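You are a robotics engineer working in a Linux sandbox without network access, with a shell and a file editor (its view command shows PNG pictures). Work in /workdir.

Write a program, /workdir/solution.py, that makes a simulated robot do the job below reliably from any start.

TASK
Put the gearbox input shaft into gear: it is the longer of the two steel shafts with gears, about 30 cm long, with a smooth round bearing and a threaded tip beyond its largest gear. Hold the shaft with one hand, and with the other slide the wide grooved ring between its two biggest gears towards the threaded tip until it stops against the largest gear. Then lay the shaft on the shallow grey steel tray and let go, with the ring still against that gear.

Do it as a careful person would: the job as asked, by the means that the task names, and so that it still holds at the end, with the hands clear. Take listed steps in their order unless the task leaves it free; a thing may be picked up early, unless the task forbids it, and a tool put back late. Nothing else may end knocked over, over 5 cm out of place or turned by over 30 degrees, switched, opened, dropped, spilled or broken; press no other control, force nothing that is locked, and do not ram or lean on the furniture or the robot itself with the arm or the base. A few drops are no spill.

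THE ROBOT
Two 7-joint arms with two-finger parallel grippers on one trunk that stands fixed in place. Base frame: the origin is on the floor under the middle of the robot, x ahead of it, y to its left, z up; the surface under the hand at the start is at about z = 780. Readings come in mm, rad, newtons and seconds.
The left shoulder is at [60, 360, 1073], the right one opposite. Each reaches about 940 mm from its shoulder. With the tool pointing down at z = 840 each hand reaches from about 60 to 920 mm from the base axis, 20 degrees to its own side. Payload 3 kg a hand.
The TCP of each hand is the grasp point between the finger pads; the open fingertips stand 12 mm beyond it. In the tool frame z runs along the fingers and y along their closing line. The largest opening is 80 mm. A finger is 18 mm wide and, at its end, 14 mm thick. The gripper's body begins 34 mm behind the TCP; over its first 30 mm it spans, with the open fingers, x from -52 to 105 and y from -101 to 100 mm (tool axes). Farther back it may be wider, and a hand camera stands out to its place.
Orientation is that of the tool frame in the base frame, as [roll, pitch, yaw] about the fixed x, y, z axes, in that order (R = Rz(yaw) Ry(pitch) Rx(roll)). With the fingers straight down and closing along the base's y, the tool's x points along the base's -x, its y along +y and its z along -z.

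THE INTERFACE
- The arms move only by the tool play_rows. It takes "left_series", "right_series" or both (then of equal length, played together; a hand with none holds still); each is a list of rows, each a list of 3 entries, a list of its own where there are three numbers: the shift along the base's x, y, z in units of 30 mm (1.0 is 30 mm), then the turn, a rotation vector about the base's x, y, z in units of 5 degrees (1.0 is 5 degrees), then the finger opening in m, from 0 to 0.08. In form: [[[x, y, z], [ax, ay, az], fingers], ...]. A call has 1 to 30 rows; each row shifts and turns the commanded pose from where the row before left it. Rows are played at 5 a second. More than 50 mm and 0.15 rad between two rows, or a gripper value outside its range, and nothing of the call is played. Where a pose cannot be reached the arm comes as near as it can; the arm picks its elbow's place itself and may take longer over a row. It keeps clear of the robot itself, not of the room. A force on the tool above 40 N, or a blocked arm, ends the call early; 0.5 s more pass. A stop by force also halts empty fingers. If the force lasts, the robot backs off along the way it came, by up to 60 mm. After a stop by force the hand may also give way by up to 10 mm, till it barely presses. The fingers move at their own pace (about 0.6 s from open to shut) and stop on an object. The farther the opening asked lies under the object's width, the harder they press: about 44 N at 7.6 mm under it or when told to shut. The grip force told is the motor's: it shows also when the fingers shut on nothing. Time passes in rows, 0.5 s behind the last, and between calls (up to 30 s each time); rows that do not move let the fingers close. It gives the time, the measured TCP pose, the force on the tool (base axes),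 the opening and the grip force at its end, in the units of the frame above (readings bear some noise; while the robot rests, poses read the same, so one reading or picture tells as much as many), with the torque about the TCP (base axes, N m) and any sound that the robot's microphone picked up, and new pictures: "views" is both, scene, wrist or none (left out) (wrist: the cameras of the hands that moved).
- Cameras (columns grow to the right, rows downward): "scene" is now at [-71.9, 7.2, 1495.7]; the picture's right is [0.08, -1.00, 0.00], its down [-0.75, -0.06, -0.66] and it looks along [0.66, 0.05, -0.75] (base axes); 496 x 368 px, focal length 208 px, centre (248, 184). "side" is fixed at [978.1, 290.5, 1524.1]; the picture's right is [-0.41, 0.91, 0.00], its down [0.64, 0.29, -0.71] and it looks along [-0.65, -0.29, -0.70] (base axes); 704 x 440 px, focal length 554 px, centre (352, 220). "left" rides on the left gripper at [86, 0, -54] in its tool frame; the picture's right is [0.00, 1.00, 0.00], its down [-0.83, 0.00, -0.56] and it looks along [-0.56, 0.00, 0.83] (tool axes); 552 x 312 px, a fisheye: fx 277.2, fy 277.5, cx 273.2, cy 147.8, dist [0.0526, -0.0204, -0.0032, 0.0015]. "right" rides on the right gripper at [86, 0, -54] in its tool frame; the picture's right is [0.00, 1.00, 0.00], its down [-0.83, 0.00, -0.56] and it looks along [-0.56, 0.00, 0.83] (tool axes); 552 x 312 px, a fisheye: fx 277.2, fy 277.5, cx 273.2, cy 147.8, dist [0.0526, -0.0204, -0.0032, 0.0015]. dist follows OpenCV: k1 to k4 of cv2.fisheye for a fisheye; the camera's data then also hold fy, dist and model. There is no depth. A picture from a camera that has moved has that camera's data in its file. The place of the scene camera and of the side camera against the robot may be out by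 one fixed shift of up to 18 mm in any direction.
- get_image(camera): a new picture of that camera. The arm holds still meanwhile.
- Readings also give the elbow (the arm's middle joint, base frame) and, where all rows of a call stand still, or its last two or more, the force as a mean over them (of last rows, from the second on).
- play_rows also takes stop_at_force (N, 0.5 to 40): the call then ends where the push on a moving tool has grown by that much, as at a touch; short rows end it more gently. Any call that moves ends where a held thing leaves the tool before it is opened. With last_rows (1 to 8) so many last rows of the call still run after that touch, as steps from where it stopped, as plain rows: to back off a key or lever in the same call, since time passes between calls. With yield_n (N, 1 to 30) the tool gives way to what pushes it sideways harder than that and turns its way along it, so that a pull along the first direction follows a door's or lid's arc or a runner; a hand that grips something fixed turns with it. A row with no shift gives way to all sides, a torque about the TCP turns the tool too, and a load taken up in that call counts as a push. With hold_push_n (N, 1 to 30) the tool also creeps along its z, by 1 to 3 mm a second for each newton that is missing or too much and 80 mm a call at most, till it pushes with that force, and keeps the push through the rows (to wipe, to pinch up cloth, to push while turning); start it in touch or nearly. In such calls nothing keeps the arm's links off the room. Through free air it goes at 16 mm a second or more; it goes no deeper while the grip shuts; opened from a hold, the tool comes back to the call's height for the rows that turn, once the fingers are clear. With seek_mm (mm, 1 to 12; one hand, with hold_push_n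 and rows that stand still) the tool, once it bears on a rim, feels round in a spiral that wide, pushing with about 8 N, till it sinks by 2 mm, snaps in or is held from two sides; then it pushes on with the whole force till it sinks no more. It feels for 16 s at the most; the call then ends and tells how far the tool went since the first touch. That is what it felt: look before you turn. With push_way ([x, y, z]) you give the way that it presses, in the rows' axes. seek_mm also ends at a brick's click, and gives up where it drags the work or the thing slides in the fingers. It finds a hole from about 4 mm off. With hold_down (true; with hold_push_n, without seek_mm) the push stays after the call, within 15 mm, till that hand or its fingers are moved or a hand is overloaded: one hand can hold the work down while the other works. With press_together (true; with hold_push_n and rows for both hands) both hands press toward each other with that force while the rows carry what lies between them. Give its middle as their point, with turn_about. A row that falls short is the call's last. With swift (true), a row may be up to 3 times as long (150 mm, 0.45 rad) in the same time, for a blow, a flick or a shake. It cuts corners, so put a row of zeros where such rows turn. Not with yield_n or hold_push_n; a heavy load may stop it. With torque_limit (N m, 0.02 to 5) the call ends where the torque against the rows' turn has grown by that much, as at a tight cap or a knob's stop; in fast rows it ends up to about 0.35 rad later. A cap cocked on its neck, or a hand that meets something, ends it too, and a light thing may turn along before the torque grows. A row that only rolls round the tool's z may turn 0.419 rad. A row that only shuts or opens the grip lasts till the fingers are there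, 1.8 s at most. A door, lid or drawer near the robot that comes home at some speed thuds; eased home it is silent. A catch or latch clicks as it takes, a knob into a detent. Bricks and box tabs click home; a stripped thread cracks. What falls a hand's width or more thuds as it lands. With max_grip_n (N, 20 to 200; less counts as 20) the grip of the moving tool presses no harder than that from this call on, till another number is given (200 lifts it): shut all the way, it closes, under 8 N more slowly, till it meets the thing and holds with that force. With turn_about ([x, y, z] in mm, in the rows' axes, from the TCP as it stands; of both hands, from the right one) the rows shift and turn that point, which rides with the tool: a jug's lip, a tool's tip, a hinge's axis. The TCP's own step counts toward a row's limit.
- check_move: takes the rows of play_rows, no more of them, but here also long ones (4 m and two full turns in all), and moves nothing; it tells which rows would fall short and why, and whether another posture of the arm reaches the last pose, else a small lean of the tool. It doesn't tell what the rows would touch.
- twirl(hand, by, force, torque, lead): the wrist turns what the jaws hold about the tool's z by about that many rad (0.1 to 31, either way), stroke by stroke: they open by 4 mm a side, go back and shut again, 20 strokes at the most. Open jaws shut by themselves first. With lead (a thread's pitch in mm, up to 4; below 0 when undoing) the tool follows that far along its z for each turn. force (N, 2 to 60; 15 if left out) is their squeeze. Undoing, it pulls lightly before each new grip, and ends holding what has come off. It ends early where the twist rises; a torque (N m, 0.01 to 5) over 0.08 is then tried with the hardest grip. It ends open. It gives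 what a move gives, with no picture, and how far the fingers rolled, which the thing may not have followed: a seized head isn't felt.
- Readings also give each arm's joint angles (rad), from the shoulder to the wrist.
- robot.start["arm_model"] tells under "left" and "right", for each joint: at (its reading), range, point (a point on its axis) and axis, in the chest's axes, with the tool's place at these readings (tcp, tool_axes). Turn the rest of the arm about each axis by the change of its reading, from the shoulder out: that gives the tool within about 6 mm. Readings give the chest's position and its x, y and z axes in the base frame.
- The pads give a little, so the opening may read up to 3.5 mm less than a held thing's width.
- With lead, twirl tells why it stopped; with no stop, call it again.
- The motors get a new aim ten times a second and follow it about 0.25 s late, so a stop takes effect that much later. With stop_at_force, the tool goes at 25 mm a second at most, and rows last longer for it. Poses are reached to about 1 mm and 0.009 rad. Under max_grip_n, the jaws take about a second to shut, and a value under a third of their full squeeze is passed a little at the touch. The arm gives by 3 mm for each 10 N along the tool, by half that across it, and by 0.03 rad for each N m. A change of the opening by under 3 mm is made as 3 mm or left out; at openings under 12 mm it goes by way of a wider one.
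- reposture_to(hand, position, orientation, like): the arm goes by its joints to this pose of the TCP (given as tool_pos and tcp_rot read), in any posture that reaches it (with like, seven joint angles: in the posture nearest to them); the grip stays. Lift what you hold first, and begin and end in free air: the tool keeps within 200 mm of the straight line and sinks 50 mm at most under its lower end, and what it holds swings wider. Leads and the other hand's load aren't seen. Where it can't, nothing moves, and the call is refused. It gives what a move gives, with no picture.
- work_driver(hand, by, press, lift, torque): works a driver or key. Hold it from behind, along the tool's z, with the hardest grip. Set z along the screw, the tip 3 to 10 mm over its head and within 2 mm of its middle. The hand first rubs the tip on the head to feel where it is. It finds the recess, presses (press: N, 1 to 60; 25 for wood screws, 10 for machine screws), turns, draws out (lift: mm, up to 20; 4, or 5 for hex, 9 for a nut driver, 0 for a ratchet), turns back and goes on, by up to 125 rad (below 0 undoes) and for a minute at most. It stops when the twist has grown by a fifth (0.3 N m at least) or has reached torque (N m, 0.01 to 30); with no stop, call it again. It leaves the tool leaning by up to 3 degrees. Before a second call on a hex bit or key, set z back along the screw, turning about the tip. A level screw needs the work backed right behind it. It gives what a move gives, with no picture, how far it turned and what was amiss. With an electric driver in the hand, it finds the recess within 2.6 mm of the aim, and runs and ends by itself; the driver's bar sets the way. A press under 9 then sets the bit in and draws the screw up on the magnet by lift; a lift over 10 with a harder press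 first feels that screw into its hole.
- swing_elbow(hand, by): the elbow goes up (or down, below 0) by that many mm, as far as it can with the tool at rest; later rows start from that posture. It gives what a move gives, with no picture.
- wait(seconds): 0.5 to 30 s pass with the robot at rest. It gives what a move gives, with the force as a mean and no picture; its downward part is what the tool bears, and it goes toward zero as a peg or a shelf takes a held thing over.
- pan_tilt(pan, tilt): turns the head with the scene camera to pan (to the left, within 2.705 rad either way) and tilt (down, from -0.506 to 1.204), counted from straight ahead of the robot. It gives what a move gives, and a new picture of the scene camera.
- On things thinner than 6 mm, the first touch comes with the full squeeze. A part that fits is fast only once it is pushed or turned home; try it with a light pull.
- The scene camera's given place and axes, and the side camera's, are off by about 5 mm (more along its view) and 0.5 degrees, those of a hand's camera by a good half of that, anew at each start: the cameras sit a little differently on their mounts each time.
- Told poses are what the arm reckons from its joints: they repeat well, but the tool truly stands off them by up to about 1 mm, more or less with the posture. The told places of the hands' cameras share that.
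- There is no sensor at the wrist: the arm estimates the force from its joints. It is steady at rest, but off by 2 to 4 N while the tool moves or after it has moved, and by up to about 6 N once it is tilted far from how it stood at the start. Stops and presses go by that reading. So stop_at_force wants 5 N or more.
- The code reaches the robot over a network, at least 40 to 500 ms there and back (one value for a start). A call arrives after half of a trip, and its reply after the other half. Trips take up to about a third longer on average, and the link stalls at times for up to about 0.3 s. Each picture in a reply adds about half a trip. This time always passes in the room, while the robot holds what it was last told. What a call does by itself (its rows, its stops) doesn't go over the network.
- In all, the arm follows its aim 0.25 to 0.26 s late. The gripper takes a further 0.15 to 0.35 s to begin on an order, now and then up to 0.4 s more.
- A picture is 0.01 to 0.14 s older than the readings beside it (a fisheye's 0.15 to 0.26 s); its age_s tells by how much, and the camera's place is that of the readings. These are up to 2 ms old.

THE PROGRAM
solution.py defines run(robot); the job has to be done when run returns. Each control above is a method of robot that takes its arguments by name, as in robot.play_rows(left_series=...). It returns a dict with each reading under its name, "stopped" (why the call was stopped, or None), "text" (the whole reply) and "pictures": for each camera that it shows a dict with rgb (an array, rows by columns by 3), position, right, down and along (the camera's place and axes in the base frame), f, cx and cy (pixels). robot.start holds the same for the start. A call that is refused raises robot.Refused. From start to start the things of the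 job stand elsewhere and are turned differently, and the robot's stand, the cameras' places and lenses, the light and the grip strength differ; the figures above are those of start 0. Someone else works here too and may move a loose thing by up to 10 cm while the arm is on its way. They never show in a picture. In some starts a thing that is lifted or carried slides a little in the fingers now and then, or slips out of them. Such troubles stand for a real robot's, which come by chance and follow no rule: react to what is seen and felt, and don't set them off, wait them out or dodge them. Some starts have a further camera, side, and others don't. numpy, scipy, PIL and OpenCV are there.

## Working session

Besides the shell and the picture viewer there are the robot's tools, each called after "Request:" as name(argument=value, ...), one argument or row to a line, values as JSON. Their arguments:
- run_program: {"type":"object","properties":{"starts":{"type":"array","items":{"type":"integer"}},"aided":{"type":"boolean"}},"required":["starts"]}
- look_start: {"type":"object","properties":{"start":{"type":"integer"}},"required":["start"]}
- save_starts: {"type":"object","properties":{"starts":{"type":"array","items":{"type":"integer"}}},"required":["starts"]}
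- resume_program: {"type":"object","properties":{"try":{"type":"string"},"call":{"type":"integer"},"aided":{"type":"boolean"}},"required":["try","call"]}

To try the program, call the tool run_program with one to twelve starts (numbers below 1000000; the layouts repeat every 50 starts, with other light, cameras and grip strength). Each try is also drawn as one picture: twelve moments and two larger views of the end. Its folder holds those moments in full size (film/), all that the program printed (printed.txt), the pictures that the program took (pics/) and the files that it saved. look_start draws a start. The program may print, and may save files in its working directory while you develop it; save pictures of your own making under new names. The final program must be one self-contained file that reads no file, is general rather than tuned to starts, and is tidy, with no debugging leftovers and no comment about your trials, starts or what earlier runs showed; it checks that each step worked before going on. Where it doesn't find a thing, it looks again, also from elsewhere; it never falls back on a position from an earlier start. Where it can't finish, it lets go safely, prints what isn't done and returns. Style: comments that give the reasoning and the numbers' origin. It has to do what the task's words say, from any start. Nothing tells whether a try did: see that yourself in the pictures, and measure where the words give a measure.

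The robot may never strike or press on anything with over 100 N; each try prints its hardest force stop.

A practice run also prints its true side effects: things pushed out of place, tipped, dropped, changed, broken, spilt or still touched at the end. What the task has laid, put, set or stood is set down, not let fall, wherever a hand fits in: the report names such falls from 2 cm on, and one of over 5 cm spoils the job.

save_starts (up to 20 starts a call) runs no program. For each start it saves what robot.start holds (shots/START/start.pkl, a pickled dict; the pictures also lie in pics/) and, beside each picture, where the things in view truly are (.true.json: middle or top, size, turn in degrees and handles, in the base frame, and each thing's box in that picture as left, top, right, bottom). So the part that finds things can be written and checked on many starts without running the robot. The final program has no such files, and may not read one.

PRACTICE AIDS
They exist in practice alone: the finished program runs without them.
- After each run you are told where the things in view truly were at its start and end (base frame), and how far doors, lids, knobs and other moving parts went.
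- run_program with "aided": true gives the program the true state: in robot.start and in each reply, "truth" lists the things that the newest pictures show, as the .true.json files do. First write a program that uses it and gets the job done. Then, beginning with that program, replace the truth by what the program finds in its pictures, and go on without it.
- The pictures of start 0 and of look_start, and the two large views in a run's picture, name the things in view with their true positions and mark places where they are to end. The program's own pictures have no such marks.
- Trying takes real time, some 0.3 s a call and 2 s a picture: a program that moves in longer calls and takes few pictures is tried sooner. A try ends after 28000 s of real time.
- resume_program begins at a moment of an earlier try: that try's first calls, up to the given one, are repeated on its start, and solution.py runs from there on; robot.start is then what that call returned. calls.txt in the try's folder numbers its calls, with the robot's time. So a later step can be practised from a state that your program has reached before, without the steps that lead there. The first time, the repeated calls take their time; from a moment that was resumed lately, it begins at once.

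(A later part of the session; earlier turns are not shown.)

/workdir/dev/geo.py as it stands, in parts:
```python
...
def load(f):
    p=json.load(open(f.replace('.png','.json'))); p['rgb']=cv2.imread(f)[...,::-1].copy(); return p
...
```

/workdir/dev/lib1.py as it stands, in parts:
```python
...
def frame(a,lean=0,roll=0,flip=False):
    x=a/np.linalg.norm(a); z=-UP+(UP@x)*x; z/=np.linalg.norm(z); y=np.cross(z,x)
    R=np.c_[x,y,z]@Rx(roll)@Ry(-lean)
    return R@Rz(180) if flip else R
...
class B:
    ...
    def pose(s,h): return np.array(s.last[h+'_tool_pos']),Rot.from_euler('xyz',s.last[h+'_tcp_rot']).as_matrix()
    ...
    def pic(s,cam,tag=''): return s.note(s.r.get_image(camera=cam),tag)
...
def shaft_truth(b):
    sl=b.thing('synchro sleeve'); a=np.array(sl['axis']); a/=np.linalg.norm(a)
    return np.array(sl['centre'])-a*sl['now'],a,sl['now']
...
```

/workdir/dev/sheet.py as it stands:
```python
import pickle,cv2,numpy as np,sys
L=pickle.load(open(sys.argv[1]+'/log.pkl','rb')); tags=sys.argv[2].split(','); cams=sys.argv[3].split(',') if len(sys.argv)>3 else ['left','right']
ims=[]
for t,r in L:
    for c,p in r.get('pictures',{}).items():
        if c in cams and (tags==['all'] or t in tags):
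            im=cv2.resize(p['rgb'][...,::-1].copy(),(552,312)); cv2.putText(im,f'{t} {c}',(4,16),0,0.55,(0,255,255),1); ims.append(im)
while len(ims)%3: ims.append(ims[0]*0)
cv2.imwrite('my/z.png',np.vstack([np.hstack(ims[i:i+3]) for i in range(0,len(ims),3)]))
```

Request:
run_program(
  starts=[5],
  aided=true,
)

```text
start 5: the program ran to its end; ended at 127 s after 59 calls; force stops 0; side effects: none; picture: runs/013_start5/film.png
truly, at the start (base frame, mm): input shaft middle [540.0, -203.0, 815.0], turned -90.0 degrees; synchro sleeve middle [496.0, -202.0, 820.0], slid to 0.0 (shut -5.0, open 5.0); steel parts tray middle [622.0, 264.0, 794.0], turned -180.0 degrees; spacer collar middle [442.0, -201.0, 827.0], turned -90.0 degrees; ball bearing middle [454.0, -202.0, 826.0], turned -90.0 degrees; fourth gear middle [474.0, -202.0, 823.0], turned to 0.5 degrees (shut 0.0, open 360.0); third gear middle [516.0, -203.0, 818.0], turned to 0.2 degrees (shut 0.0, open 360.0); flange bolt middle [903.0, 84.0, 786.0], turned 5.0 degrees; flange bolt middle [941.0, 117.0, 786.0], turned -30.0 degrees; flange bolt middle [937.0, 60.0, 786.0], turned 70.0 degrees; wire brush middle [735.0, 490.0, 800.0], turned -86.0 degrees; flange bolt middle [968.0, 94.0, 786.0], turned 20.0 degrees; long shift fork middle [921.0, 326.0, 807.0], turned -4.0 degrees; soft-faced mallet middle [857.0, -99.0, 795.0], turned -131.0 degrees
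truly, at the end (base frame, mm): input shaft middle [590.0, 267.0, 822.0], turned 90.0 degrees; synchro sleeve middle [634.0, 267.0, 823.0], slid to -0.0 (shut -5.0, open 5.0); steel parts tray middle [622.0, 264.0, 794.0], turned -180.0 degrees; spacer collar middle [688.0, 268.0, 823.0], turned 90.0 degrees; ball bearing middle [676.0, 268.0, 823.0], turned 90.0 degrees; fourth gear middle [656.0, 267.0, 823.0], turned to -1.2 degrees (shut 0.0, open 360.0); third gear middle [614.0, 267.0, 822.0], turned to -0.8 degrees (shut 0.0, open 360.0); wire brush middle [735.0, 490.0, 800.0], turned -86.0 degrees; long shift fork middle [921.0, 326.0, 807.0], turned -4.0 degrees; flange bolt middle [903.0, 84.0, 786.0], turned 5.0 degrees; flange bolt middle [941.0, 117.0, 786.0], turned -30.0 degrees; inspection plate middle [845.0, 550.0, 783.0], turned -90.0 degrees; steel wear plate middle [1010.0, 380.0, 782.0], turned -90.0 degrees; swarf chip middle [720.0, -106.0, 783.0], turned 0.0 degrees; swarf chip middle [721.0, -137.0, 783.0], turned -50.0 degrees; soft-faced mallet middle [857.0, -99.0, 795.0], turned -131.0 degrees
truly, parts that move: synchro sleeve slides from -5 (shut) to 5 (open) mm: 0 at the start, 0 to 0.1 on the way, -0 at the end; fourth gear turns from 0 (shut) to 360 (open) degrees: 0.5 at the start, -1.2 to 0.5 on the way, -1.2 at the end; third gear turns from 0 (shut) to 360 (open) degrees: 0.2 at the start, -0.8 to 0.2 on the way, -0.8 at the end
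] T [-0.09, -0.11, -0.08] w 18.1 23.1
lift l 92.4 [422.1, -202.4, 825.0] F [-2.1, -0.3, -4.8] T [0.12, 0.06, -0.05] w 26.4 23.2
lift r 92.4 [671.8, -205.8, 828.4] F [2.7, -0.2, -6.2] T [-0.18, -0.19, -0.06] w 18.1 23.1
   TRUTH  [ 496. -204.  828.] tilt -1.1 yaw 179.4 now 0.0
theta -180.0 -180.0
turn l 100.3 [567.1, 13.3, 826.5] F [-0.3, 0.1, -4.0] T [-0.02, -0.02, -0.45] w 26.2 23.0
turn r 100.3 [565.6, -235.8, 828.6] F [3.3, -0.6, -7.6] T [-0.2, 0.04, -0.24] w 18.1 23.0
   TRUTH  [567. -61. 829.] tilt -1.1 yaw 89.4 now 0.0
raise l 102.8 [566.9, 13.5, 857.6] F [-1.3, -3.9, -11.6] T [0.17, -0.04, -0.52] w 26.2 22.8
raise r 102.8 [565.2, -235.7, 857.3] F [3.7, 2.9, -5.0] T [-0.18, 0.05, -0.3] w 18.1 22.9
carry l 110.5 [708.4, 265.6, 857.4] F [-2.1, -0.4, -11.5] T [0.14, 0.14, -0.14] w 26.2 22.9
carry r 110.5 [459.8, 263.8, 855.3] F [3.2, 1.8, -7.1] T [-0.23, -0.06, -0.17] w 18.1 22.7
   TRUTH  [634. 265. 858.] tilt 0.0 yaw 0.0 now -0.0
lower l 113.4 [708.0, 265.4, 826.5] F [-2.5, -0.6, -9.6] T [0.03, -0.03, -0.18] w 26.2 23.2
lower r 113.4 [459.6, 264.2, 824.9] F [3.2, 2.0, -6.2] T [-0.32, 0.0, -0.14] w 18.1 23.1
settle l 114.7 [708.0, 265.8, 825.0] F [-3.6, -1.9, -9.0] T [0.13, -0.05, -0.22] w 26.2 23.2
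settle r 114.7 [459.3, 264.3, 823.5] F [5.1, 1.3, -5.7] T [-0.24, 0.07, -0.11] w 18.1 23.6
settle l 115.9 [707.6, 265.9, 822.4] F [-1.7, 0.1, -10.8] T [-0.07, 0.17, -0.25] w 26.2 22.7
settle r 115.9 [459.3, 264.1, 821.0] F [4.2, 1.9, -6.0] T [-0.26, -0.01, -0.21] w 18.1 22.5
settle l 117.2 [707.9, 266.0, 822.2] F [-2.6, -1.0, -8.5] T [-0.03, 0.23, -0.21] w 26.2 23.0
settle r 117.2 [459.5, 263.9, 820.7] F [3.3, 1.8, -5.1] T [-0.25, -0.1, -0.14] w 18.1 23.2
settle l 118.4 [708.1, 265.5, 822.5] F [-6.1, 0.3, -3.4] T [0.03, 0.1, -0.26] w 26.2 22.3
settle r 118.4 [459.9, 264.2, 820.1] F [5.2, 2.4, -1.9] T [-0.33, -0.07, -0.19] w 18.1 22.7
settle l 119.7 [708.0, 265.5, 822.8] F [-5.8, 0.0, 0.2] T [-0.01, 0.04, -0.25] w 26.2 23.2
settle r 119.7 [459.8, 264.2, 819.6] F [5.0, 0.9, 0.6] T [-0.3, -0.13, -0.13] w 18.1 23.3
open l 122.9 [707.9, 266.1, 822.8] F [2.7, -1.0, 1.2] T [-0.02, 0.15, -0.05] w 60.3 0.0
open r 122.9 [459.9, 264.2, 819.9] F [0.3, 2.1, 0.7] T [-0.12, 0.06, -0.09] w 59.7 0.1
   TRUTH  [634. 267. 823.] tilt 0.6 yaw 0.0 now -0.0
off l 126.2 [708.4, 264.2, 918.2] F [0.9, 0.8, 1.5] T [-0.08, -0.11, -0.08] w 60.3 0.1
off r 126.2 [459.0, 264.0, 916.2] F [0.3, 2.7, 0.5] T [-0.24, 0.08, -0.05] w 59.7 0.1
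   TRUTH  [634. 267. 823.] tilt 0.6 yaw 0.0 now -0.0
```

```bash
cd /workdir; cut -c1-300 runs/013_start5/printed.txt | head -52; python3 dev/sheet.py runs/013_start5 near,over,up,far,turn,carry,off left,right,scene
```

```text
aside r 3.6 [650.8, -400.2, 1101.0] F [0.3, 1.2, 1.3] T [-0.29, 0.0, 0.09] w 80.0 0.1
over l 6.9 [398.8, -200.2, 916.5] F [0.5, -0.1, -0.4] T [0.13, 0.11, 0.06] w 60.0 0.0
down l 11.9 [423.2, -200.2, 828.9] F [1.0, -0.4, 1.3] T [0.04, 0.12, 0.08] w 60.0 0.0
grip l 13.9 [423.1, -200.4, 829.1] F [0.8, 0.1, 1.3] T [0.04, 0.08, 0.02] w 26.6 22.7
raise l 15.4 [423.8, -200.1, 831.2] F [-0.2, 0.5, -9.7] T [-0.03, 0.08, 0.02] w 26.6 23.1
   TRUTH  [ 496. -202.  822.] tilt 7.5 yaw 178.8 now -0.0
near r 19.3 [597.4, -204.6, 938.0] F [0.6, 0.4, 1.7] T [-0.14, 0.1, 0.19] w 80.0 0.1
over r 21.1 [531.2, -202.4, 887.5] F [-0.2, -0.6, 2.0] T [-0.11, -0.04, 0.02] w 80.0 0.1
down r 26.9 [523.8, -202.4, 827.5] F [0.0, 0.2, 1.1] T [-0.11, 0.02, 0.04] w 80.0 0.0
grip r 29.1 [524.0, -202.6, 827.4] F [-1.4, 0.6, 0.7] T [-0.22, -0.13, 0.12] w 63.6 23.2
grip r 30.7 [524.1, -202.6, 827.3] F [-0.6, 0.1, 0.4] T [-0.22, -0.03, 0.13] w 70.6 0.1
push r 33.2 [516.3, -202.9, 828.6] F [2.2, -0.1, 0.9] T [0.03, -0.08, 0.11] w 70.6 0.1
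    L [423.8, -200.1, 831.3] [-0.7, 0.8, -10.0]
push r 34.6 [516.3, -203.0, 828.6] F [2.1, -0.1, 0.9] T [0.04, -0.09, 0.09] w 70.6 0.1
    L [423.8, -200.1, 831.3] [-0.9, 0.6, -10.1]
push r 36.1 [516.3, -203.0, 828.6] F [2.1, -0.1, 0.9] T [0.03, -0.09, 0.1] w 70.6 0.1
    L [423.8, -200.1, 831.3] [-1.0, 0.7, -10.2]
push r 37.5 [516.3, -203.0, 828.6] F [2.1, -0.1, 1.0] T [0.03, -0.08, 0.1] w 70.6 0.1
    L [423.8, -200.1, 831.3] [-1.1, 0.7, -10.1]
push r 39.0 [516.3, -203.0, 828.6] F [2.0, -0.1, 0.9] T [0.04, -0.1, 0.1] w 70.6 0.0
    L [423.7, -200.1, 831.3] [-1.1, 0.7, -10.1]
push r 40.4 [516.2, -203.0, 828.6] F [2.0, -0.1, 0.9] T [0.04, -0.09, 0.1] w 70.6 0.1
    L [423.7, -200.1, 831.3] [-1.1, 0.7, -10.1]
push r 41.9 [516.2, -203.0, 828.6] F [2.1, -0.1, 0.9] T [0.03, -0.09, 0.11] w 70.6 0.1
    L [423.7, -200.1, 831.3] [-1.2, 0.7, -10.1]
push r 43.3 [516.2, -203.0, 828.6] F [2.1, -0.2, 0.9] T [0.04, -0.09, 0.11] w 70.6 0.0
    L [423.7, -200.1, 831.4] [-1.2, 0.7, -10.1]
back r 45.5 [530.8, -203.0, 827.5] F [-1.4, 0.1, 1.9] T [-0.22, -0.11, 0.12] w 70.6 0.0
grip r 47.4 [530.9, -203.0, 827.4] F [-1.5, 0.0, 2.0] T [-0.22, -0.11, 0.13] w 79.6 0.0
up r 50.0 [549.9, -203.3, 895.1] F [-0.7, 0.4, 1.4] T [-0.14, 0.03, 0.03] w 79.6 0.1
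   TRUTH  [ 496. -202.  822.] tilt 7.5 yaw 178.8 now -0.0
lower l 51.6 [423.7, -200.3, 829.8] F [-1.3, 1.7, -1.6] T [0.3, 0.06, 0.09] w 26.4 22.9
grip l 53.9 [423.7, -200.5, 829.8] F [0.8, -1.8, 0.6] T [0.21, 0.05, 0.05] w 60.4 0.0
   TRUTH  [ 496. -204.  820.] tilt 6.9 yaw 179.4 now 0.0
regrip l 55.6 [421.9, -203.4, 825.9] F [2.2, 0.5, 1.1] T [0.05, 0.23, 0.04] w 60.4 0.1
grip l 58.7 [423.2, -202.9, 827.0] F [2.1, 0.0, 2.1] T [0.14, 0.28, 0.04] w 26.6 23.3
far r 60.5 [680.6, -206.3, 887.9] F [-1.0, -0.1, 1.4] T [-0.16, -0.07, 0.09] w 59.5 0.0
down r 66.6 [671.2, -205.9, 799.8] F [-0.4, 0.7, 1.1] T [-0.18, -0.11, 0.1] w 59.5 0.1
depth0 r 68.6 [671.2, -205.7, 799.9] F [-0.8, 1.2, 1.1] T [-0.14, -0.12, 0.04] w 18.1 22.7
down r 71.9 [669.7, -205.7, 793.4] F [-0.3, -0.1, 5.4] T [-0.07, -0.02, 0.11] w 40.0 0.0
depth8 r 73.8 [670.0, -206.1, 793.4] F [-0.7, -1.1, 5.6] T [-0.01, -0.01, 0.0] w 18.1 22.9
down r 77.3 [670.0, -206.0, 793.3] F [-0.5, 0.4, 1.7] T [-0.01, -0.03, 0.0] w 40.0 0.3 stopped in row 3 (right hand): the force on the tool changed by as much as was asked; the 
depth12 r 79.1 [670.0, -205.9, 793.3] F [-0.3, 1.0, 1.2] T [-0.1, -0.06, -0.05] w 18.1 23.4
down r 82.1 [669.8, -206.0, 793.3] F [-0.9, 0.9, 2.0] T [-0.14, -0.11, 0.0] w 40.0 0.1 stopped in row 3 (right hand): the force on the tool changed by as much as was asked; the 
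depth15 r 84.2 [669.9, -205.9, 793.3] F [-0.8, 0.8, 2.0] T [-0.23, -0.2, -0.03] w 18.1 23.4
down r 87.3 [671.1, -205.8, 794.3] F [-0.7, 0.1, 1.2] T [-0.09, -0.1, -0.07] w 40.0 0.0
depth4 r 89.3 [671.1, -205.8, 794.3] F [-0.8, 0.0, 1.5] T [-0.09, -0.11, -0.08] w 18.1 23.1
lift l 92.4 [422.1, -202.4, 825.0] F [-2.1, -0.3, -4.8] T [0.12, 0.06, -0.05] w 26.4 23.2
lift r 92.4 [671.8, -205.8, 828.4] F [2.7, -0.2, -6.2] T [-0.18, -0.19, -0.06] w 18.1 23.1
   TRUTH  [ 496. -204.  828.] tilt -1.1 yaw 179.4 now 0.0
theta -180.0 -180.0
turn l 100.3 [567.1, 13.3, 826.5] F [-0.3, 0.1, -4.0] T [-0.02, -0.02, -0.45] w 26.2 23.0
```

View /workdir/my/z.png

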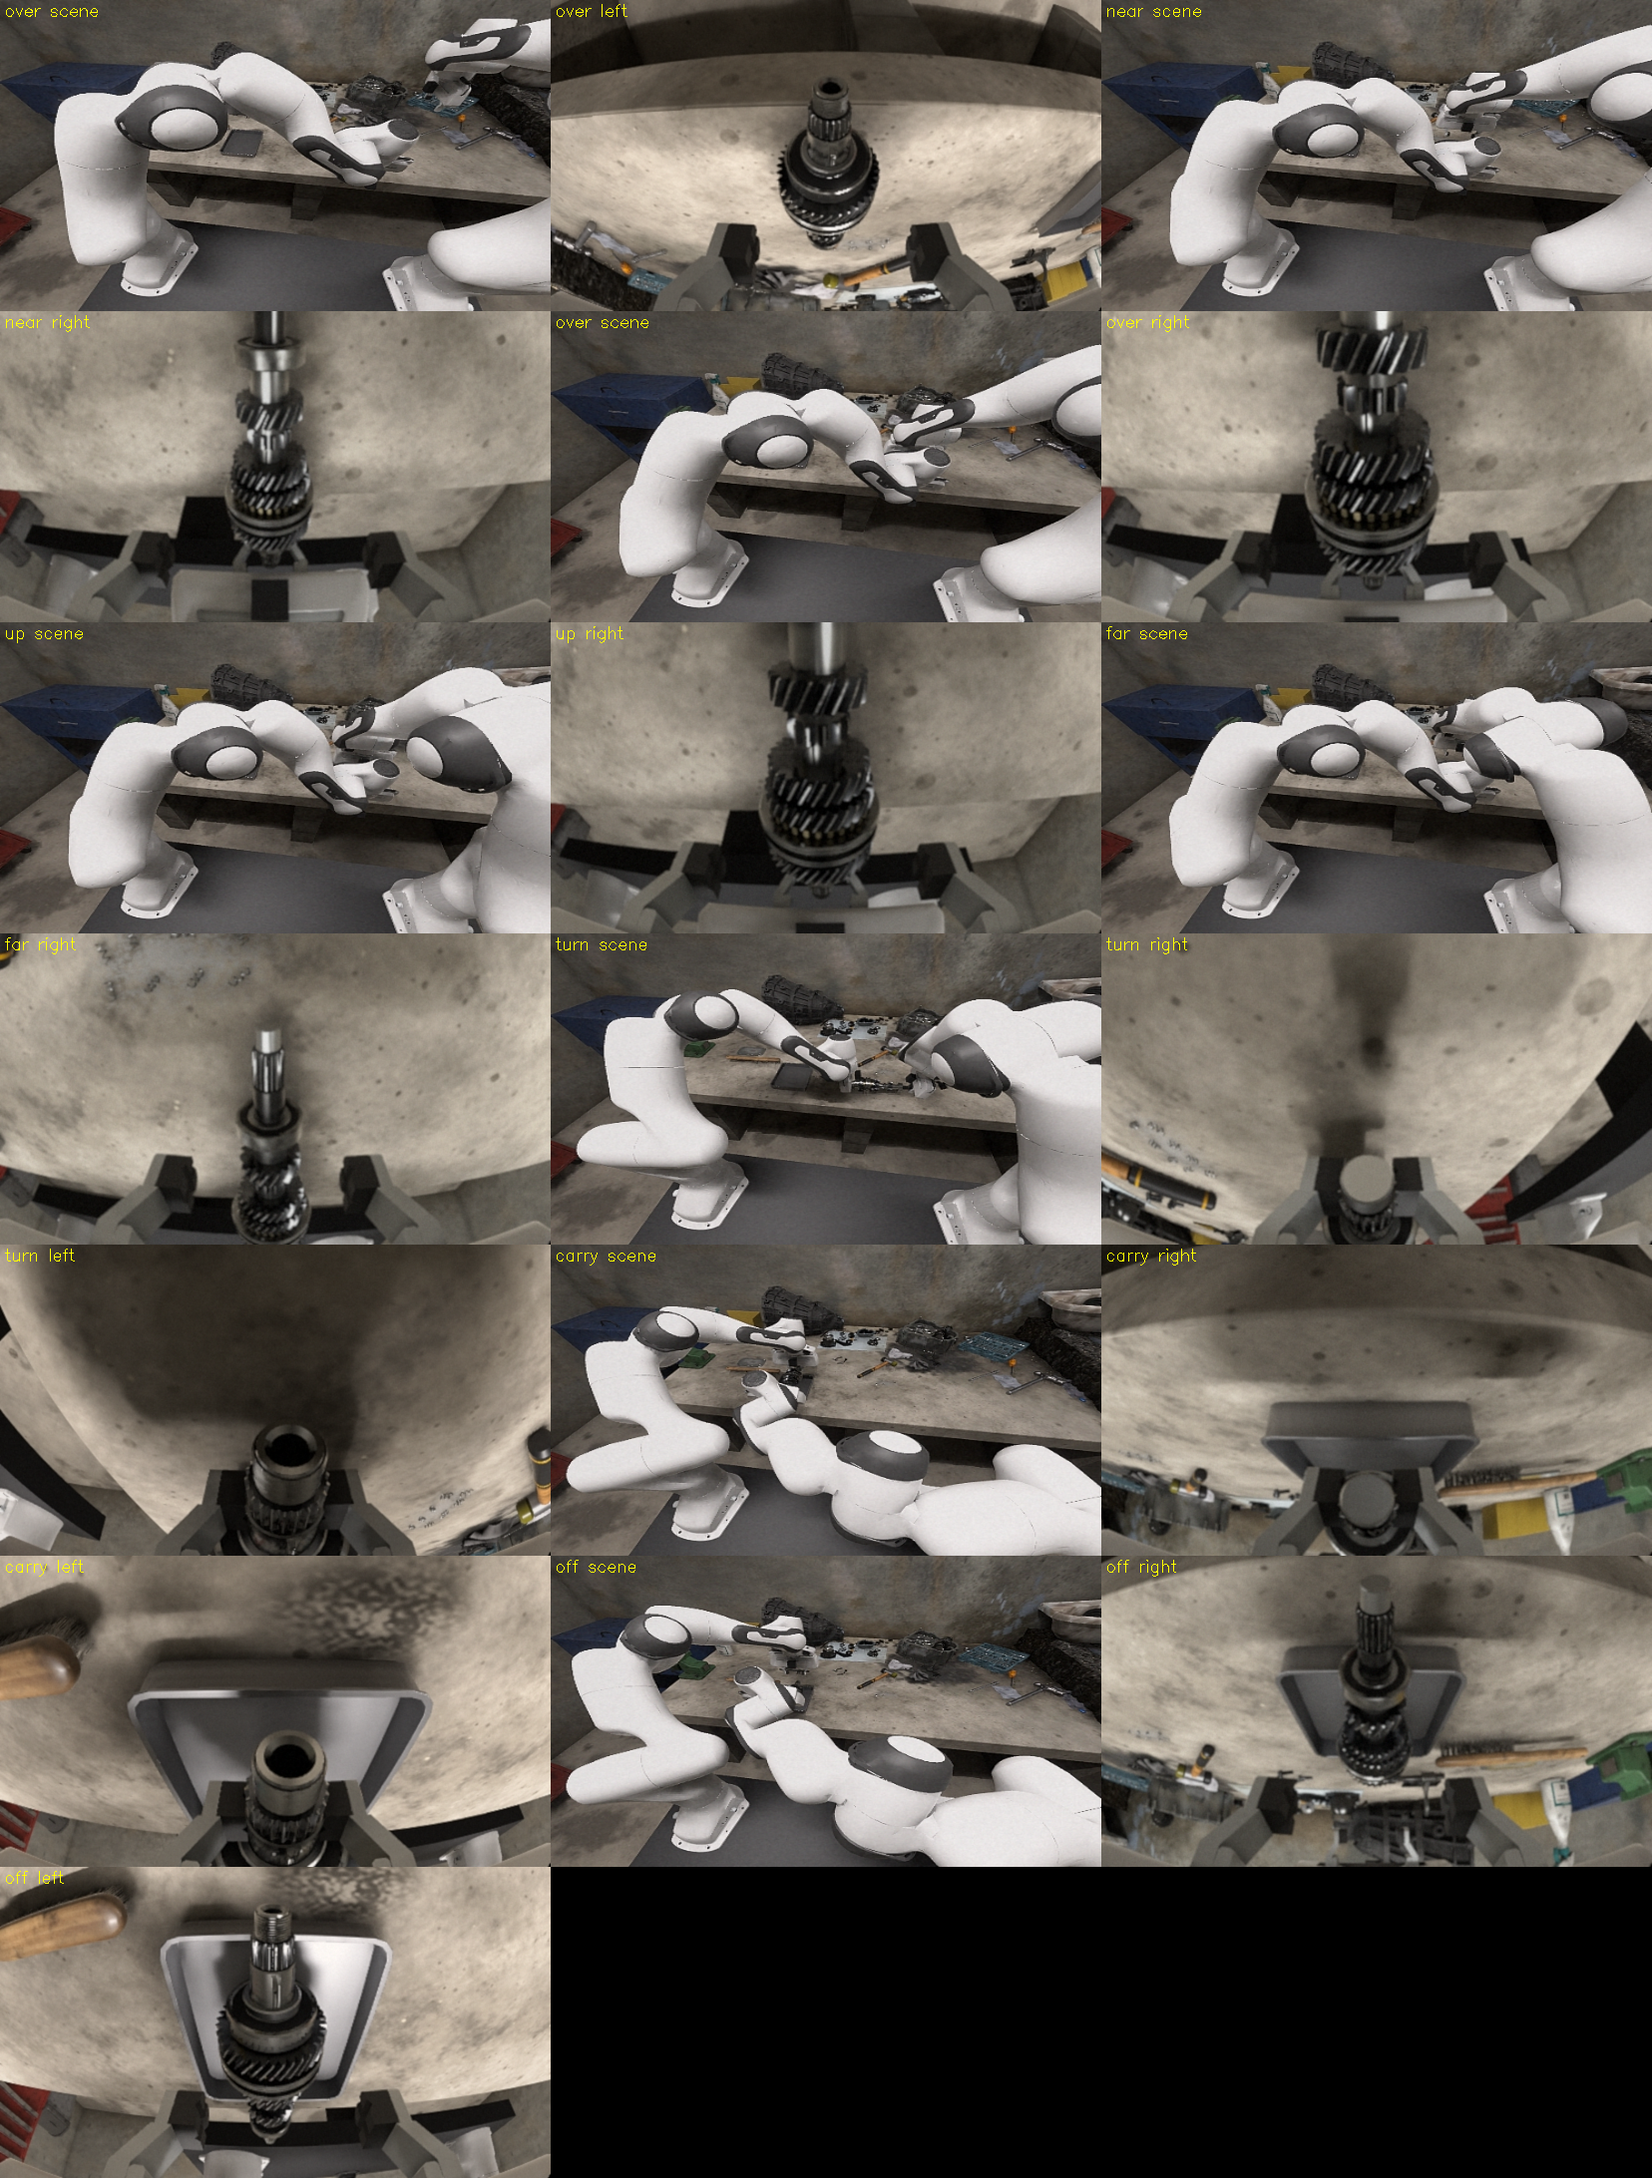

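```bash
cd /workdir; sed -n 8,16p runs/013_start5/calls.txt; python3 - <<'E'
import pickle
L=pickle.load(open('runs/013_start5/log.pkl','rb'))
for t,r in L:
    if t=='push': print(r['text'][:900]); print(r.keys()); break
print([r for t,r in L if t=='push'][2]['text'][:1200])
E
cat > dev/e10.py <<'E'
def row(b,h,p,R):
    p0,R0=b.pose(h); return [((p-p0)/30).tolist(),(np.degrees(Rot.from_matrix(R@R0.T).as_rotvec())/5).tolist(),b.open[h]]
def run(robot):
    b=B(robot); L,Rr='left','right'; b.open[Rr]=0.071
    b.pic('right'); c,a,now=shaft_truth(b); up=-frame(a)[:,2]
    first=True
    for ll,lr,rl,rr in [(22,-3,0,0),(28,-3,0,0),(22,-10,0,0),(30,-10,0,0),(22,-3,15,0),(22,-3,-15,0),(22,-3,0,15),(22,-3,0,-15),(35,-3,0,0)]:
        RL=frame(a,lean=ll,roll=rl); RR=frame(a,lean=lr,flip=True,roll=rr); pl=b.pose(L)[0]
        z=[[0,0,0],[0,0,0],0.0]
        r=robot.check_move(left_series=[row(b,L,pl,RL)]+[z]*12,right_series=[row(b,Rr,c-a*30+up*9,RR)]+[[(a*5/30).tolist(),[0,0,0],0.071]]*12)
        if first: print({k:v for k,v in r.items()}); first=False
        print(ll,lr,rl,rr,np.round(RL[:,2],2),r['text'][:230])
E
cat dev/lib1.py dev/e10.py > solution.py
```

```text
8 21.1 s play_rows
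9 22.5 s play_rows
10 26.9 s play_rows
11 29.1 s play_rows
12 30.7 s play_rows
13 33.2 s play_rows
14 34.6 s play_rows
15 36.1 s play_rows
16 37.5 s play_rows
time_s: 33.2
left_tool_pos: [423.8, -200.1, 831.3]
left_tcp_rot: [3.142, 0.265, 3.119]
left_wrist_force: [-0.7, 0.8, -10.0]
left_mean force: [-0.57, 0.75, -10.09]
left_ft_torque: [0.0, 0.08, 0.03]
left_gripper_width: 26.4
left_grasp_force: 23.4
left_joint angles: [0.887, 0.644, 0.14, 1.831, -0.564, 0.592, 1.429]
left_elbow: [212.1, 154.8, 1276.1]
right_tool_pos: [516.3, -202.9, 828.6]
right_tcp_rot: [3.138, 0.176, -0.023]
right_wrist_force: [2.2, -0.1, 0.9]
right_mean force: [2.06, -0.12, 0.96]
right_ft_torque: [0.03, -0.08, 0.11]
right_gripper_width: 70.6
right_grasp_force: 0.1
right_joint angles: [1.208, 0.496, -0.857, 2.3, 0.635, 0.785, -3.253]
right_elbow: [188.0, -197.1, 1325.1]
right joints allow a turn about the tool's z of: [0.698, 0.0]
chest position: [0.2, -0.1, 1073.1]
chest axes: [[1.0, 0.0, -0.0002], [0.0, 1.0, 0.0001], [0.0002, -0.0001, 1.0]]
head pan, tilt: [0.152, 0.843]
dict_keys(['stopped', 'text', 'time_s', 'left_tool_pos', 'left_tcp_rot', 'left_wrist_force', 'left_mean force', 'left_ft_torque', 'left_gripper_width', 'left_grasp_force', 'left_joint angles', 'left_elbow', 'right_tool_pos', 'right_tcp_rot', 'right_wrist_force', 'right_mean force', 'right_ft_torque', 'right_gripper_width', 'right_grasp_force', 'right_joint angles', 'right_elbow', "right joints allow a turn about the tool's z of", 'chest position', 'chest axes', 'head pan, tilt', 'truth', 'pictures'])
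time_s: 36.1
left_tool_pos: [423.8, -200.1, 831.3]
left_tcp_rot: [3.142, 0.265, 3.119]
left_wrist_force: [-1.0, 0.7, -10.2]
left_mean force: [-0.98, 0.71, -10.11]
left_ft_torque: [0.0, 0.09, 0.02]
left_gripper_width: 26.4
left_grasp_force: 23.4
left_joint angles: [0.887, 0.644, 0.14, 1.831, -0.564, 0.592, 1.428]
left_elbow: [212.1, 154.8, 1276.1]
right_tool_pos: [516.3, -203.0, 828.6]
right_tcp_rot: [3.137, 0.176, -0.023]
right_wrist_force: [2.1, -0.1, 0.9]
right_mean force: [2.09, -0.12, 0.94]
right_ft_torque: [0.03, -0.09, 0.1]
right_gripper_width: 70.6
right_grasp_force: 0.1
right_joint angles: [1.208, 0.496, -0.857, 2.3, 0.635, 0.785, -3.253]
right_elbow: [188.0, -196.9, 1324.9]
right joints allow a turn about the tool's z of: [0.524, 0.0]
chest position: [0.2, -0.2, 1073.1]
chest axes: [[1.0, 0.0, -0.0002], [0.0, 1.0, 0.0001], [0.0002, -0.0001, 1.0]]
head pan, tilt: [0.152, 0.843]
```

Request:
resume_program(
  try="013_start5",
  call=11,
  aided=true,
)

```text
start 5: the program ran to its end; ended at 31 s after 10 calls; force stops 0; side effects: input shaft is still touched; third gear is still touched; picture: runs/014_start5/film.png
truly, at the start (base frame, mm): input shaft middle [540.0, -203.0, 815.0], turned -90.0 degrees; synchro sleeve middle [496.0, -202.0, 820.0], slid to 0.0 (shut -5.0, open 5.0); steel parts tray middle [622.0, 264.0, 794.0], turned -180.0 degrees; spacer collar middle [442.0, -201.0, 827.0], turned -90.0 degrees; ball bearing middle [454.0, -202.0, 826.0], turned -90.0 degrees; fourth gear middle [474.0, -202.0, 823.0], turned to 0.5 degrees (shut 0.0, open 360.0); third gear middle [516.0, -203.0, 818.0], turned to 0.2 degrees (shut 0.0, open 360.0); flange bolt middle [903.0, 84.0, 786.0], turned 5.0 degrees; flange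 bolt middle [941.0, 117.0, 786.0], turned -30.0 degrees; flange bolt middle [937.0, 60.0, 786.0], turned 70.0 degrees; wire brush middle [735.0, 490.0, 800.0], turned -86.0 degrees; flange bolt middle [968.0, 94.0, 786.0], turned 20.0 degrees; long shift fork middle [921.0, 326.0, 807.0], turned -4.0 degrees; soft-faced mallet middle [857.0, -99.0, 795.0], turned -131.0 degrees
truly, at the end (base frame, mm): input shaft middle [540.0, -203.0, 816.0], turned -90.0 degrees; synchro sleeve middle [497.0, -202.0, 822.0], slid to -0.0 (shut -5.0, open 5.0); steel parts tray middle [622.0, 264.0, 794.0], turned -180.0 degrees; third gear middle [516.0, -202.0, 819.0], turned to -0.4 degrees (shut 0.0, open 360.0); spacer collar middle [443.0, -200.0, 829.0], turned -90.0 degrees; ball bearing middle [454.0, -201.0, 827.0], turned -90.0 degrees; fourth gear middle [475.0, -201.0, 824.0], turned to 0.3 degrees (shut 0.0, open 360.0); soft-faced mallet middle [857.0, -99.0, 795.0], turned -131.0 degrees; dark oily rag middle [945.0, -325.0, 791.0], its own corners [[927.0, -307.0, 780.0], [907.0, -365.0, 799.0], [910.0, -370.0, 789.0], [1020.0, -300.0, 782.0]], 45% lying open
truly, parts that move: synchro sleeve slides from -5 (shut) to 5 (open) mm: 0 at the start, 0 to 0 on the way, -0 at the end; fourth gear turns from 0 (shut) to 360 (open) degrees: 0.5 at the start, 0.3 to 0.5 on the way, 0.3 at the end; third gear turns from 0 (shut) to 360 (open) degrees: 0.2 at the start, -0.4 to 0.2 on the way, -0.4 at the end
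74.0, 815.0]}, {'name': 'dark oily rag', 'centre': [945.0, -325.0, 791.0], 'corners': [[1020.0, -300.0, 782.0], [924.0, -279.0, 786.0], [907.0, -365.0, 799.0], [985.0, -364.0, 784.0]], 'top_z': 817.0, 'own_corners': [[927.0, -307.0, 780.0], [907.0, -365.0, 799.0], [910.0, -370.0, 789.0], [1020.0, -300.0, 782.0]], 'lies_open': 0.45}], 'pictures': {}}
22 -3 0 0 [ 0.25 -0.01 -0.97] right hand would fall short: row 3, 4, 5, 6, 7, 8, 9, 10, 11, 12, 13 (row 3: the arm would meet the other arm; short by 5.0 mm and 0.0 rad; no clear posture reaches the last pose from here; it does with the tool turned by [0.262, 
28 -3 0 0 [ 0.35 -0.01 -0.94] right hand would fall short: row 7, 8, 9, 10, 11, 12, 13 (row 7: the arm would meet the other arm; short by 4.0 mm and 0.0 rad; no clear posture reaches the last pose from here; it does with the tool turned by [0.262, 0.0, -0.052]
22 -10 0 0 [ 0.25 -0.01 -0.97] right hand would fall short: row 10, 11, 12, 13 (row 10: the arm would meet the other arm; short by 5.0 mm and 0.0 rad; no clear posture reaches the last pose from here; it does with the tool turned by [0.244, 0.0, -0.07] rad abou
30 -10 0 0 [ 0.38 -0.01 -0.92] every row is in reach
22 -3 15 0 [ 0.25 -0.25 -0.94] right hand would fall short: row 6, 7, 8, 9, 10, 11, 12, 13 (row 6: the arm would meet the other arm; short by 5.0 mm and 0.0 rad; no clear posture reaches the last pose from here; it does with the tool turned by [0.262, 0.0, -0.0
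22 -3 -15 0 [ 0.26  0.23 -0.94] right hand would fall short: row 4, 5, 6, 7, 8, 9, 10, 11, 12, 13 (row 4: the arm would meet the other arm; short by 6.0 mm and 0.0 rad; no clear posture reaches the last pose from here; it does with the tool turned by [0.262, 0.0
22 -3 0 15 [ 0.25 -0.01 -0.97] right hand would fall short: row 5, 6, 7, 8, 9, 10, 11, 12, 13 (row 5: the arm would meet the other arm; short by 5.0 mm and 0.0 rad; no clear posture reaches the last pose from here; it does with the tool turned by [0.0, 0.244, -
22 -3 0 -15 [ 0.25 -0.01 -0.97] right hand would fall short: row 6, 7, 8, 9, 10, 11, 12, 13 (row 6: the arm would meet the other arm; short by 4.0 mm and 0.0 rad; no clear posture reaches the last pose from here; it does with the tool turned by [0.262, 0.0, -0.0
35 -3 0 0 [ 0.46 -0.01 -0.89] right hand would fall short: row 11, 12, 13 (row 11: the arm would meet the other arm; short by 5.0 mm and 0.0 rad; no clear posture reaches the last pose from here; it does with the tool turned by [0.262, 0.0, -0.052] rad about t
```

```bash
cd /workdir; python3 - <<'E'
import pickle
L=pickle.load(open('runs/013_start5/log.pkl','rb'))
last=None
for t,r in L:
    if 'time_s' in r and (t!=last): print(t,r['right_tool_pos'],r['right_joint angles'],r['right_elbow'],'|',r['left_joint angles'],r['left_elbow']); last=t
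s=pickle.load(open('shots/0/start.pkl','rb'))
import json; print(json.dumps(s['arm_model']['right'])[:1500])
E
head -c 600 runs/014_start5/printed.txt; echo; tail -n 9 runs/014_start5/printed.txt | head -1 | cut -c1-600
```

```text
aside [650.8, -400.2, 1101.0] [0.08, 0.113, -0.155, 1.848, 0.023, 1.18, -1.656] [177.8, -363.1, 1378.0] | [0.284, 0.251, 0.091, 1.824, -0.026, 1.066, 0.384] [209.9, 309.0, 1358.9]
over [650.8, -400.2, 1100.8] [0.08, 0.113, -0.155, 1.848, 0.023, 1.18, -1.656] [177.8, -363.1, 1378.0] | [0.869, 0.459, 0.206, 1.892, -0.483, 0.721, 1.386] [183.9, 187.1, 1319.9]
down [650.8, -400.2, 1100.8] [0.08, 0.113, -0.155, 1.848, 0.023, 1.18, -1.656] [177.8, -363.1, 1378.0] | [0.89, 0.651, 0.138, 1.827, -0.565, 0.59, 1.438] [213.1, 154.1, 1275.0]
grip [650.8, -400.2, 1100.8] [0.08, 0.113, -0.155, 1.848, 0.023, 1.18, -1.656] [177.8, -363.1, 1378.0] | [0.888, 0.651, 0.138, 1.827, -0.567, 0.592, 1.431] [213.1, 154.1, 1275.0]
raise [650.9, -400.3, 1100.7] [0.08, 0.113, -0.155, 1.848, 0.023, 1.18, -1.656] [177.8, -363.1, 1378.0] | [0.885, 0.646, 0.141, 1.831, -0.562, 0.592, 1.426] [213.2, 155.0, 1275.9]
near [597.4, -204.6, 938.0] [0.175, 0.281, 0.099, 2.032, 0.021, 0.993, -2.861] [222.1, -323.0, 1353.9] | [0.885, 0.644, 0.141, 1.831, -0.564, 0.592, 1.428] [213.2, 155.0, 1275.9]
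over [531.2, -202.4, 887.5] [0.182, 0.215, 0.126, 2.29, 0.047, 0.799, -2.847] [203.0, -322.9, 1364.1] | [0.885, 0.644, 0.14, 1.831, -0.564, 0.592, 1.428] [213.2, 155.0, 1275.9]
 [531.4, -202.5, 886.3] [0.18, 0.222, 0.127, 2.281, 0.044, 0.81, -2.854] [205.1, -323.1, 1363.0] | [0.885, 0.644, 0.141, 1.831, -0.564, 0.592, 1.428] [213.2, 155.0, 1275.9]
down [523.8, -202.4, 827.5] [0.853, 0.391, -0.518, 2.295, 0.394, 0.714, -3.091] [212.9, -245.9, 1337.9] | [0.885, 0.644, 0.141, 1.831, -0.564, 0.592, 1.428] [213.2, 155.0, 1275.9]
grip [524.0, -202.6, 827.4] [0.853, 0.391, -0.518, 2.293, 0.389, 0.712, -3.086] [212.9, -245.9, 1337.9] | [0.887, 0.646, 0.14, 1.829, -0.564, 0.592, 1.429] [213.2, 155.0, 1275.9]
push [516.3, -202.9, 828.6] [1.208, 0.496, -0.857, 2.3, 0.635, 0.785, -3.253] [188.0, -197.1, 1325.1] | [0.887, 0.644, 0.14, 1.831, -0.564, 0.592, 1.429] [212.1, 154.8, 1276.1]
back [530.8, -203.0, 827.5] [1.166, 0.529, -0.834, 2.25, 0.641, 0.808, -3.26] [198.0, -192.9, 1317.9] | [0.885, 0.644, 0.141, 1.831, -0.564, 0.592, 1.428] [213.1, 155.1, 1277.0]
grip [530.9, -203.0, 827.4] [1.166, 0.529, -0.834, 2.248, 0.641, 0.81, -3.26] [198.0, -192.9, 1317.9] | [0.887, 0.644, 0.14, 1.831, -0.564, 0.592, 1.428] [212.1, 155.3, 1276.9]
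up [549.9, -203.3, 895.1] [1.23, 0.415, -0.953, 2.194, 0.485, 0.937, -3.164] [181.0, -220.9, 1343.0] | [0.887, 0.644, 0.14, 1.831, -0.564, 0.592, 1.429] [212.1, 155.3, 1276.9]
lower [549.7, -203.2, 895.2] [1.23, 0.415, -0.953, 2.194, 0.485, 0.937, -3.164] [181.0, -220.9, 1343.0] | [0.892, 0.649, 0.134, 1.827, -0.567, 0.593, 1.435] [212.0, 154.0, 1274.9]
grip [549.8, -203.3, 895.2] [1.23, 0.415, -0.953, 2.194, 0.485, 0.937, -3.164] [181.0, -220.9, 1343.0] | [0.894, 0.649, 0.134, 1.826, -0.567, 0.597, 1.435] [212.0, 153.2, 1275.1]
regrip [549.8, -203.3, 895.2] [1.23, 0.415, -0.953, 2.194, 0.485, 0.937, -3.164] [181.0, -220.9, 1343.0] | [0.822, 0.675, 0.208, 1.794, -0.463, 0.627, 1.337] [225.0, 157.9, 1269.2]
 [549.8, -203.3, 895.2] [1.23, 0.415, -0.953, 2.194, 0.485, 0.937, -3.164] [181.0, -220.9, 1343.0] | [0.829, 0.672, 0.202, 1.792, -0.469, 0.637, 1.342] [223.9, 157.1, 1269.9]
grip [549.8, -203.3, 895.2] [1.23, 0.415, -0.953, 2.194, 0.485, 0.937, -3.164] [181.0, -220.9, 1343.0] | [0.831, 0.675, 0.202, 1.784, -0.468, 0.649, 1.34] [223.9, 156.0, 1269.1]
far [680.6, -206.3, 887.9] [0.911, 0.735, -0.801, 1.721, 0.611, 1.082, -3.255] [263.0, -195.1, 1269.0] | [0.831, 0.675, 0.201, 1.784, -0.469, 0.649, 1.34] [223.9, 156.0, 1269.1]
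 [681.8, -206.0, 887.9] [0.908, 0.737, -0.799, 1.717, 0.609, 1.082, -3.262] [263.0, -196.0, 1269.2] | [0.831, 0.675, 0.202, 1.784, -0.468, 0.651, 1.34] [223.9, 156.0, 1269.1]
down [671.2, -205.9, 799.8] [0.857, 0.852, -0.696, 1.747, 0.696, 0.937, -3.309] [283.1, -183.0, 1233.0] | [0.831, 0.675, 0.201, 1.784, -0.468, 0.651, 1.34] [223.9, 156.0, 1269.1]
depth0 [671.2, -205.7, 799.9] [0.857, 0.852, -0.698, 1.747, 0.698, 0.937, -3.307] [283.1, -183.0, 1233.0] | [0.831, 0.675, 0.202, 1.784, -0.468, 0.651, 1.34] [223.9, 156.0, 1269.1]
 [671.2, -205.7, 799.9] [0.857, 0.852, -0.696, 1.747, 0.698, 0.937, -3.307] [283.1, -183.0, 1233.0] | [0.831, 0.675, 0.202, 1.784, -0.468, 0.651, 1.34] [223.9, 156.0, 1269.1]
down [669.7, -205.7, 793.4] [0.852, 0.86, -0.688, 1.751, 0.703, 0.923, -3.309] [283.8, -183.0, 1231.2] | [0.831, 0.675, 0.202, 1.784, -0.468, 0.651, 1.34] [223.9, 156.0, 1269.1]
depth8 [670.0, -206.1, 793.4] [0.852, 0.86, -0.688, 1.751, 0.703, 0.922, -3.307] [284.9, -183.0, 1230.9] | [0.831, 0.675, 0.202, 1.784, -0.468, 0.651, 1.339] [223.9, 156.0, 1269.1]
 [670.0, -206.0, 793.4] [0.852, 0.86, -0.686, 1.751, 0.702, 0.922, -3.307] [284.9, -183.0, 1230.9] | [0.831, 0.675, 0.202, 1.784, -0.468, 0.651, 1.34] [223.9, 156.0, 1269.1]
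down [670.0, -206.0, 793.3] [0.848, 0.855, -0.681, 1.756, 0.698, 0.911, -3.306] [284.1, -183.9, 1231.8] | [0.831, 0.675, 0.202, 1.784, -0.468, 0.653, 1.339] [223.9, 156.0, 1269.1]
depth12 [670.0, -205.9, 793.3] [0.848, 0.855, -0.681, 1.756, 0.698, 0.911, -3.306] [284.1, -183.9, 1231.8] | [0.831, 0.675, 0.202, 1.784, -0.468, 0.653, 1.34] [223.9, 156.0, 1269.1]
 [670.0, -205.9, 793.3] [0.848, 0.855, -0.681, 1.756, 0.698, 0.911, -3.306] [284.1, -183.9, 1231.8] | [0.831, 0.675, 0.202, 1.784, -0.468, 0.653, 1.34] [223.9, 156.0, 1269.1]
down [669.8, -206.0, 793.3] [0.843, 0.852, -0.674, 1.756, 0.691, 0.909, -3.302] [285.0, -185.0, 1233.0] | [0.831, 0.675, 0.202, 1.784, -0.468, 0.653, 1.339] [223.9, 156.0, 1269.1]
depth15 [669.9, -205.9, 793.3] [0.843, 0.852, -0.674, 1.756, 0.691, 0.909, -3.302] [285.0, -185.0, 1233.0] | [0.831, 0.675, 0.202, 1.782, -0.468, 0.653, 1.339] [223.9, 156.0, 1269.1]
 [669.9, -205.9, 793.3] [0.843, 0.852, -0.674, 1.756, 0.691, 0.909, -3.302] [285.0, -185.0, 1233.0] | [0.831, 0.675, 0.202, 1.782, -0.468, 0.653, 1.339] [223.9, 156.0, 1269.1]
down [671.1, -205.8, 794.3] [0.841, 0.852, -0.674, 1.751, 0.689, 0.913, -3.3] [285.0, -185.0, 1233.0] | [0.831, 0.675, 0.202, 1.782, -0.468, 0.653, 1.34] [223.9, 156.0, 1269.1]
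depth4 [671.1, -205.8, 794.3] [0.841, 0.852, -0.674, 1.751, 0.689, 0.913, -3.3] [285.0, -185.0, 1233.0] | [0.831, 0.675, 0.202, 1.782, -0.468, 0.654, 1.339] [223.9, 156.0, 1269.1]
lift [671.8, -205.8, 828.4] [0.878, 0.796, -0.724, 1.766, 0.656, 0.96, -3.281] [274.0, -188.1, 1249.9] | [0.834, 0.679, 0.199, 1.784, -0.471, 0.653, 1.344] [223.0, 155.0, 1268.0]
turn [565.8, -236.2, 828.9] [1.082, 0.55, -0.871, 2.264, 1.131, 0.775, -2.213] [214.9, -204.1, 1315.0] | [-0.119, 0.684, 0.688, 2.028, -0.532, 0.522, -0.686] [313.0, 337.2, 1277.9]
raise [565.2, -235.7, 857.3] [1.157, 0.494, -0.963, 2.283, 1.068, 0.806, -2.162] [199.2, -212.0, 1329.0] | [-0.161, 0.625, 0.744, 2.04, -0.485, 0.574, -0.709] [299.9, 342.0, 1294.1]
carry [459.4, 263.3, 855.6] [1.902, 1.257, -1.126, 1.531, 0.895, 0.78, 0.696] [28.8, -41.0, 1137.1] | [-0.571, 0.939, 0.911, 1.583, -0.712, 1.19, -2.609] [335.2, 459.0, 1219.1]
lower [459.6, 264.2, 824.9] [1.878, 1.292, -1.082, 1.513, 0.908, 0.737, 0.709] [34.1, -38.1, 1123.0] | [-0.55, 0.983, 0.874, 1.578, -0.737, 1.147, -2.604] [341.9, 459.0, 1204.0]
settle [459.3, 264.3, 823.5] [1.876, 1.295, -1.08, 1.511, 0.908, 0.735, 0.71] [35.0, -38.0, 1121.9] | [-0.55, 0.986, 0.873, 1.578, -0.738, 1.145, -2.604] [342.8, 459.2, 1202.9]
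open [459.9, 264.2, 819.9] [1.874, 1.3, -1.075, 1.51, 0.904, 0.723, 0.719] [35.1, -37.9, 1118.9] | [-0.55, 0.984, 0.867, 1.583, -0.742, 1.133, -2.602] [343.1, 459.1, 1203.0]
off [459.0, 264.0, 916.2] [1.93, 1.171, -1.185, 1.545, 0.822, 0.846, 0.7] [25.1, -49.0, 1168.2] | [-0.588, 0.845, 0.951, 1.573, -0.641, 1.267, -2.627] [320.0, 453.0, 1247.0]
{"at": [0.10489, -0.30596, 0.09285, 2.24851, 0.03054, 1.19817, 0.18274], "range": [[-2.86234, 2.86234], [-1.72788, 1.72788], [-2.86234, 2.86234], [0.10472, 3.03687], [-2.86234, 2.86234], [-0.57596, 3.12414], [-3.64774, 2.07694]], "point": [[60.0, -360.0, 0.0], [60.0, -360.0, 0.0], [-34.6, -370.0, 301.3], [42.5, -354.2, 326.1], [423.2, -281.3, 263.0], [423.2, -281.3, 263.0], [509.7, -265.3, 156.0]], "axis": [[0.0, 0.0, 1.0], [-0.1048, 0.9945, 0.0], [-0.2995, -0.0316, 0.9536], [-0.1922, 0.981, -0.0279], [0.9158, 0.1691, -0.3643], [-0.1814, 0.9834, 0.0005], [-0.0003, 0.0004, -1.0]], "slides": [false, false, false, false, false, false, false], "tcp": [509.7, -265.3, 56.0], "tool_axes": [[-1.0, 0.0004, 0.0003], [0.0004, 1.0, 0.0004], [-0.0003, 0.0004, -1.0]]}
{'stopped': None, 'text': 'right hand would fall short: row 3, 4, 5, 6, 7, 8, 9, 10, 11, 12, 13 (row 3: the arm would meet the other arm; short by 5.0 mm and 0.0 rad; no clear posture reaches the last pose from here; it does with the tool turned by [0.262, 0.0, -0.052] rad about the base axes)', 'right hand would fall short': 'row 3, 4, 5, 6, 7, 8, 9, 10, 11, 12, 13 (row 3: the arm would meet the other arm; short by 5.0 mm and 0.0 rad; no clear posture reaches the last pose from here; it does with the tool turned by [0.262, 0.0, -0.052] rad about the base axes)', 'truth': [{'name': 'input shaf
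22 -3 0 0 [ 0.25 -0.01 -0.97] right hand would fall short: row 3, 4, 5, 6, 7, 8, 9, 10, 11, 12, 13 (row 3: the arm would meet the other arm; short by 5.0 mm and 0.0 rad; no clear posture reaches the last pose from here; it does with the tool turned by [0.262, 
```

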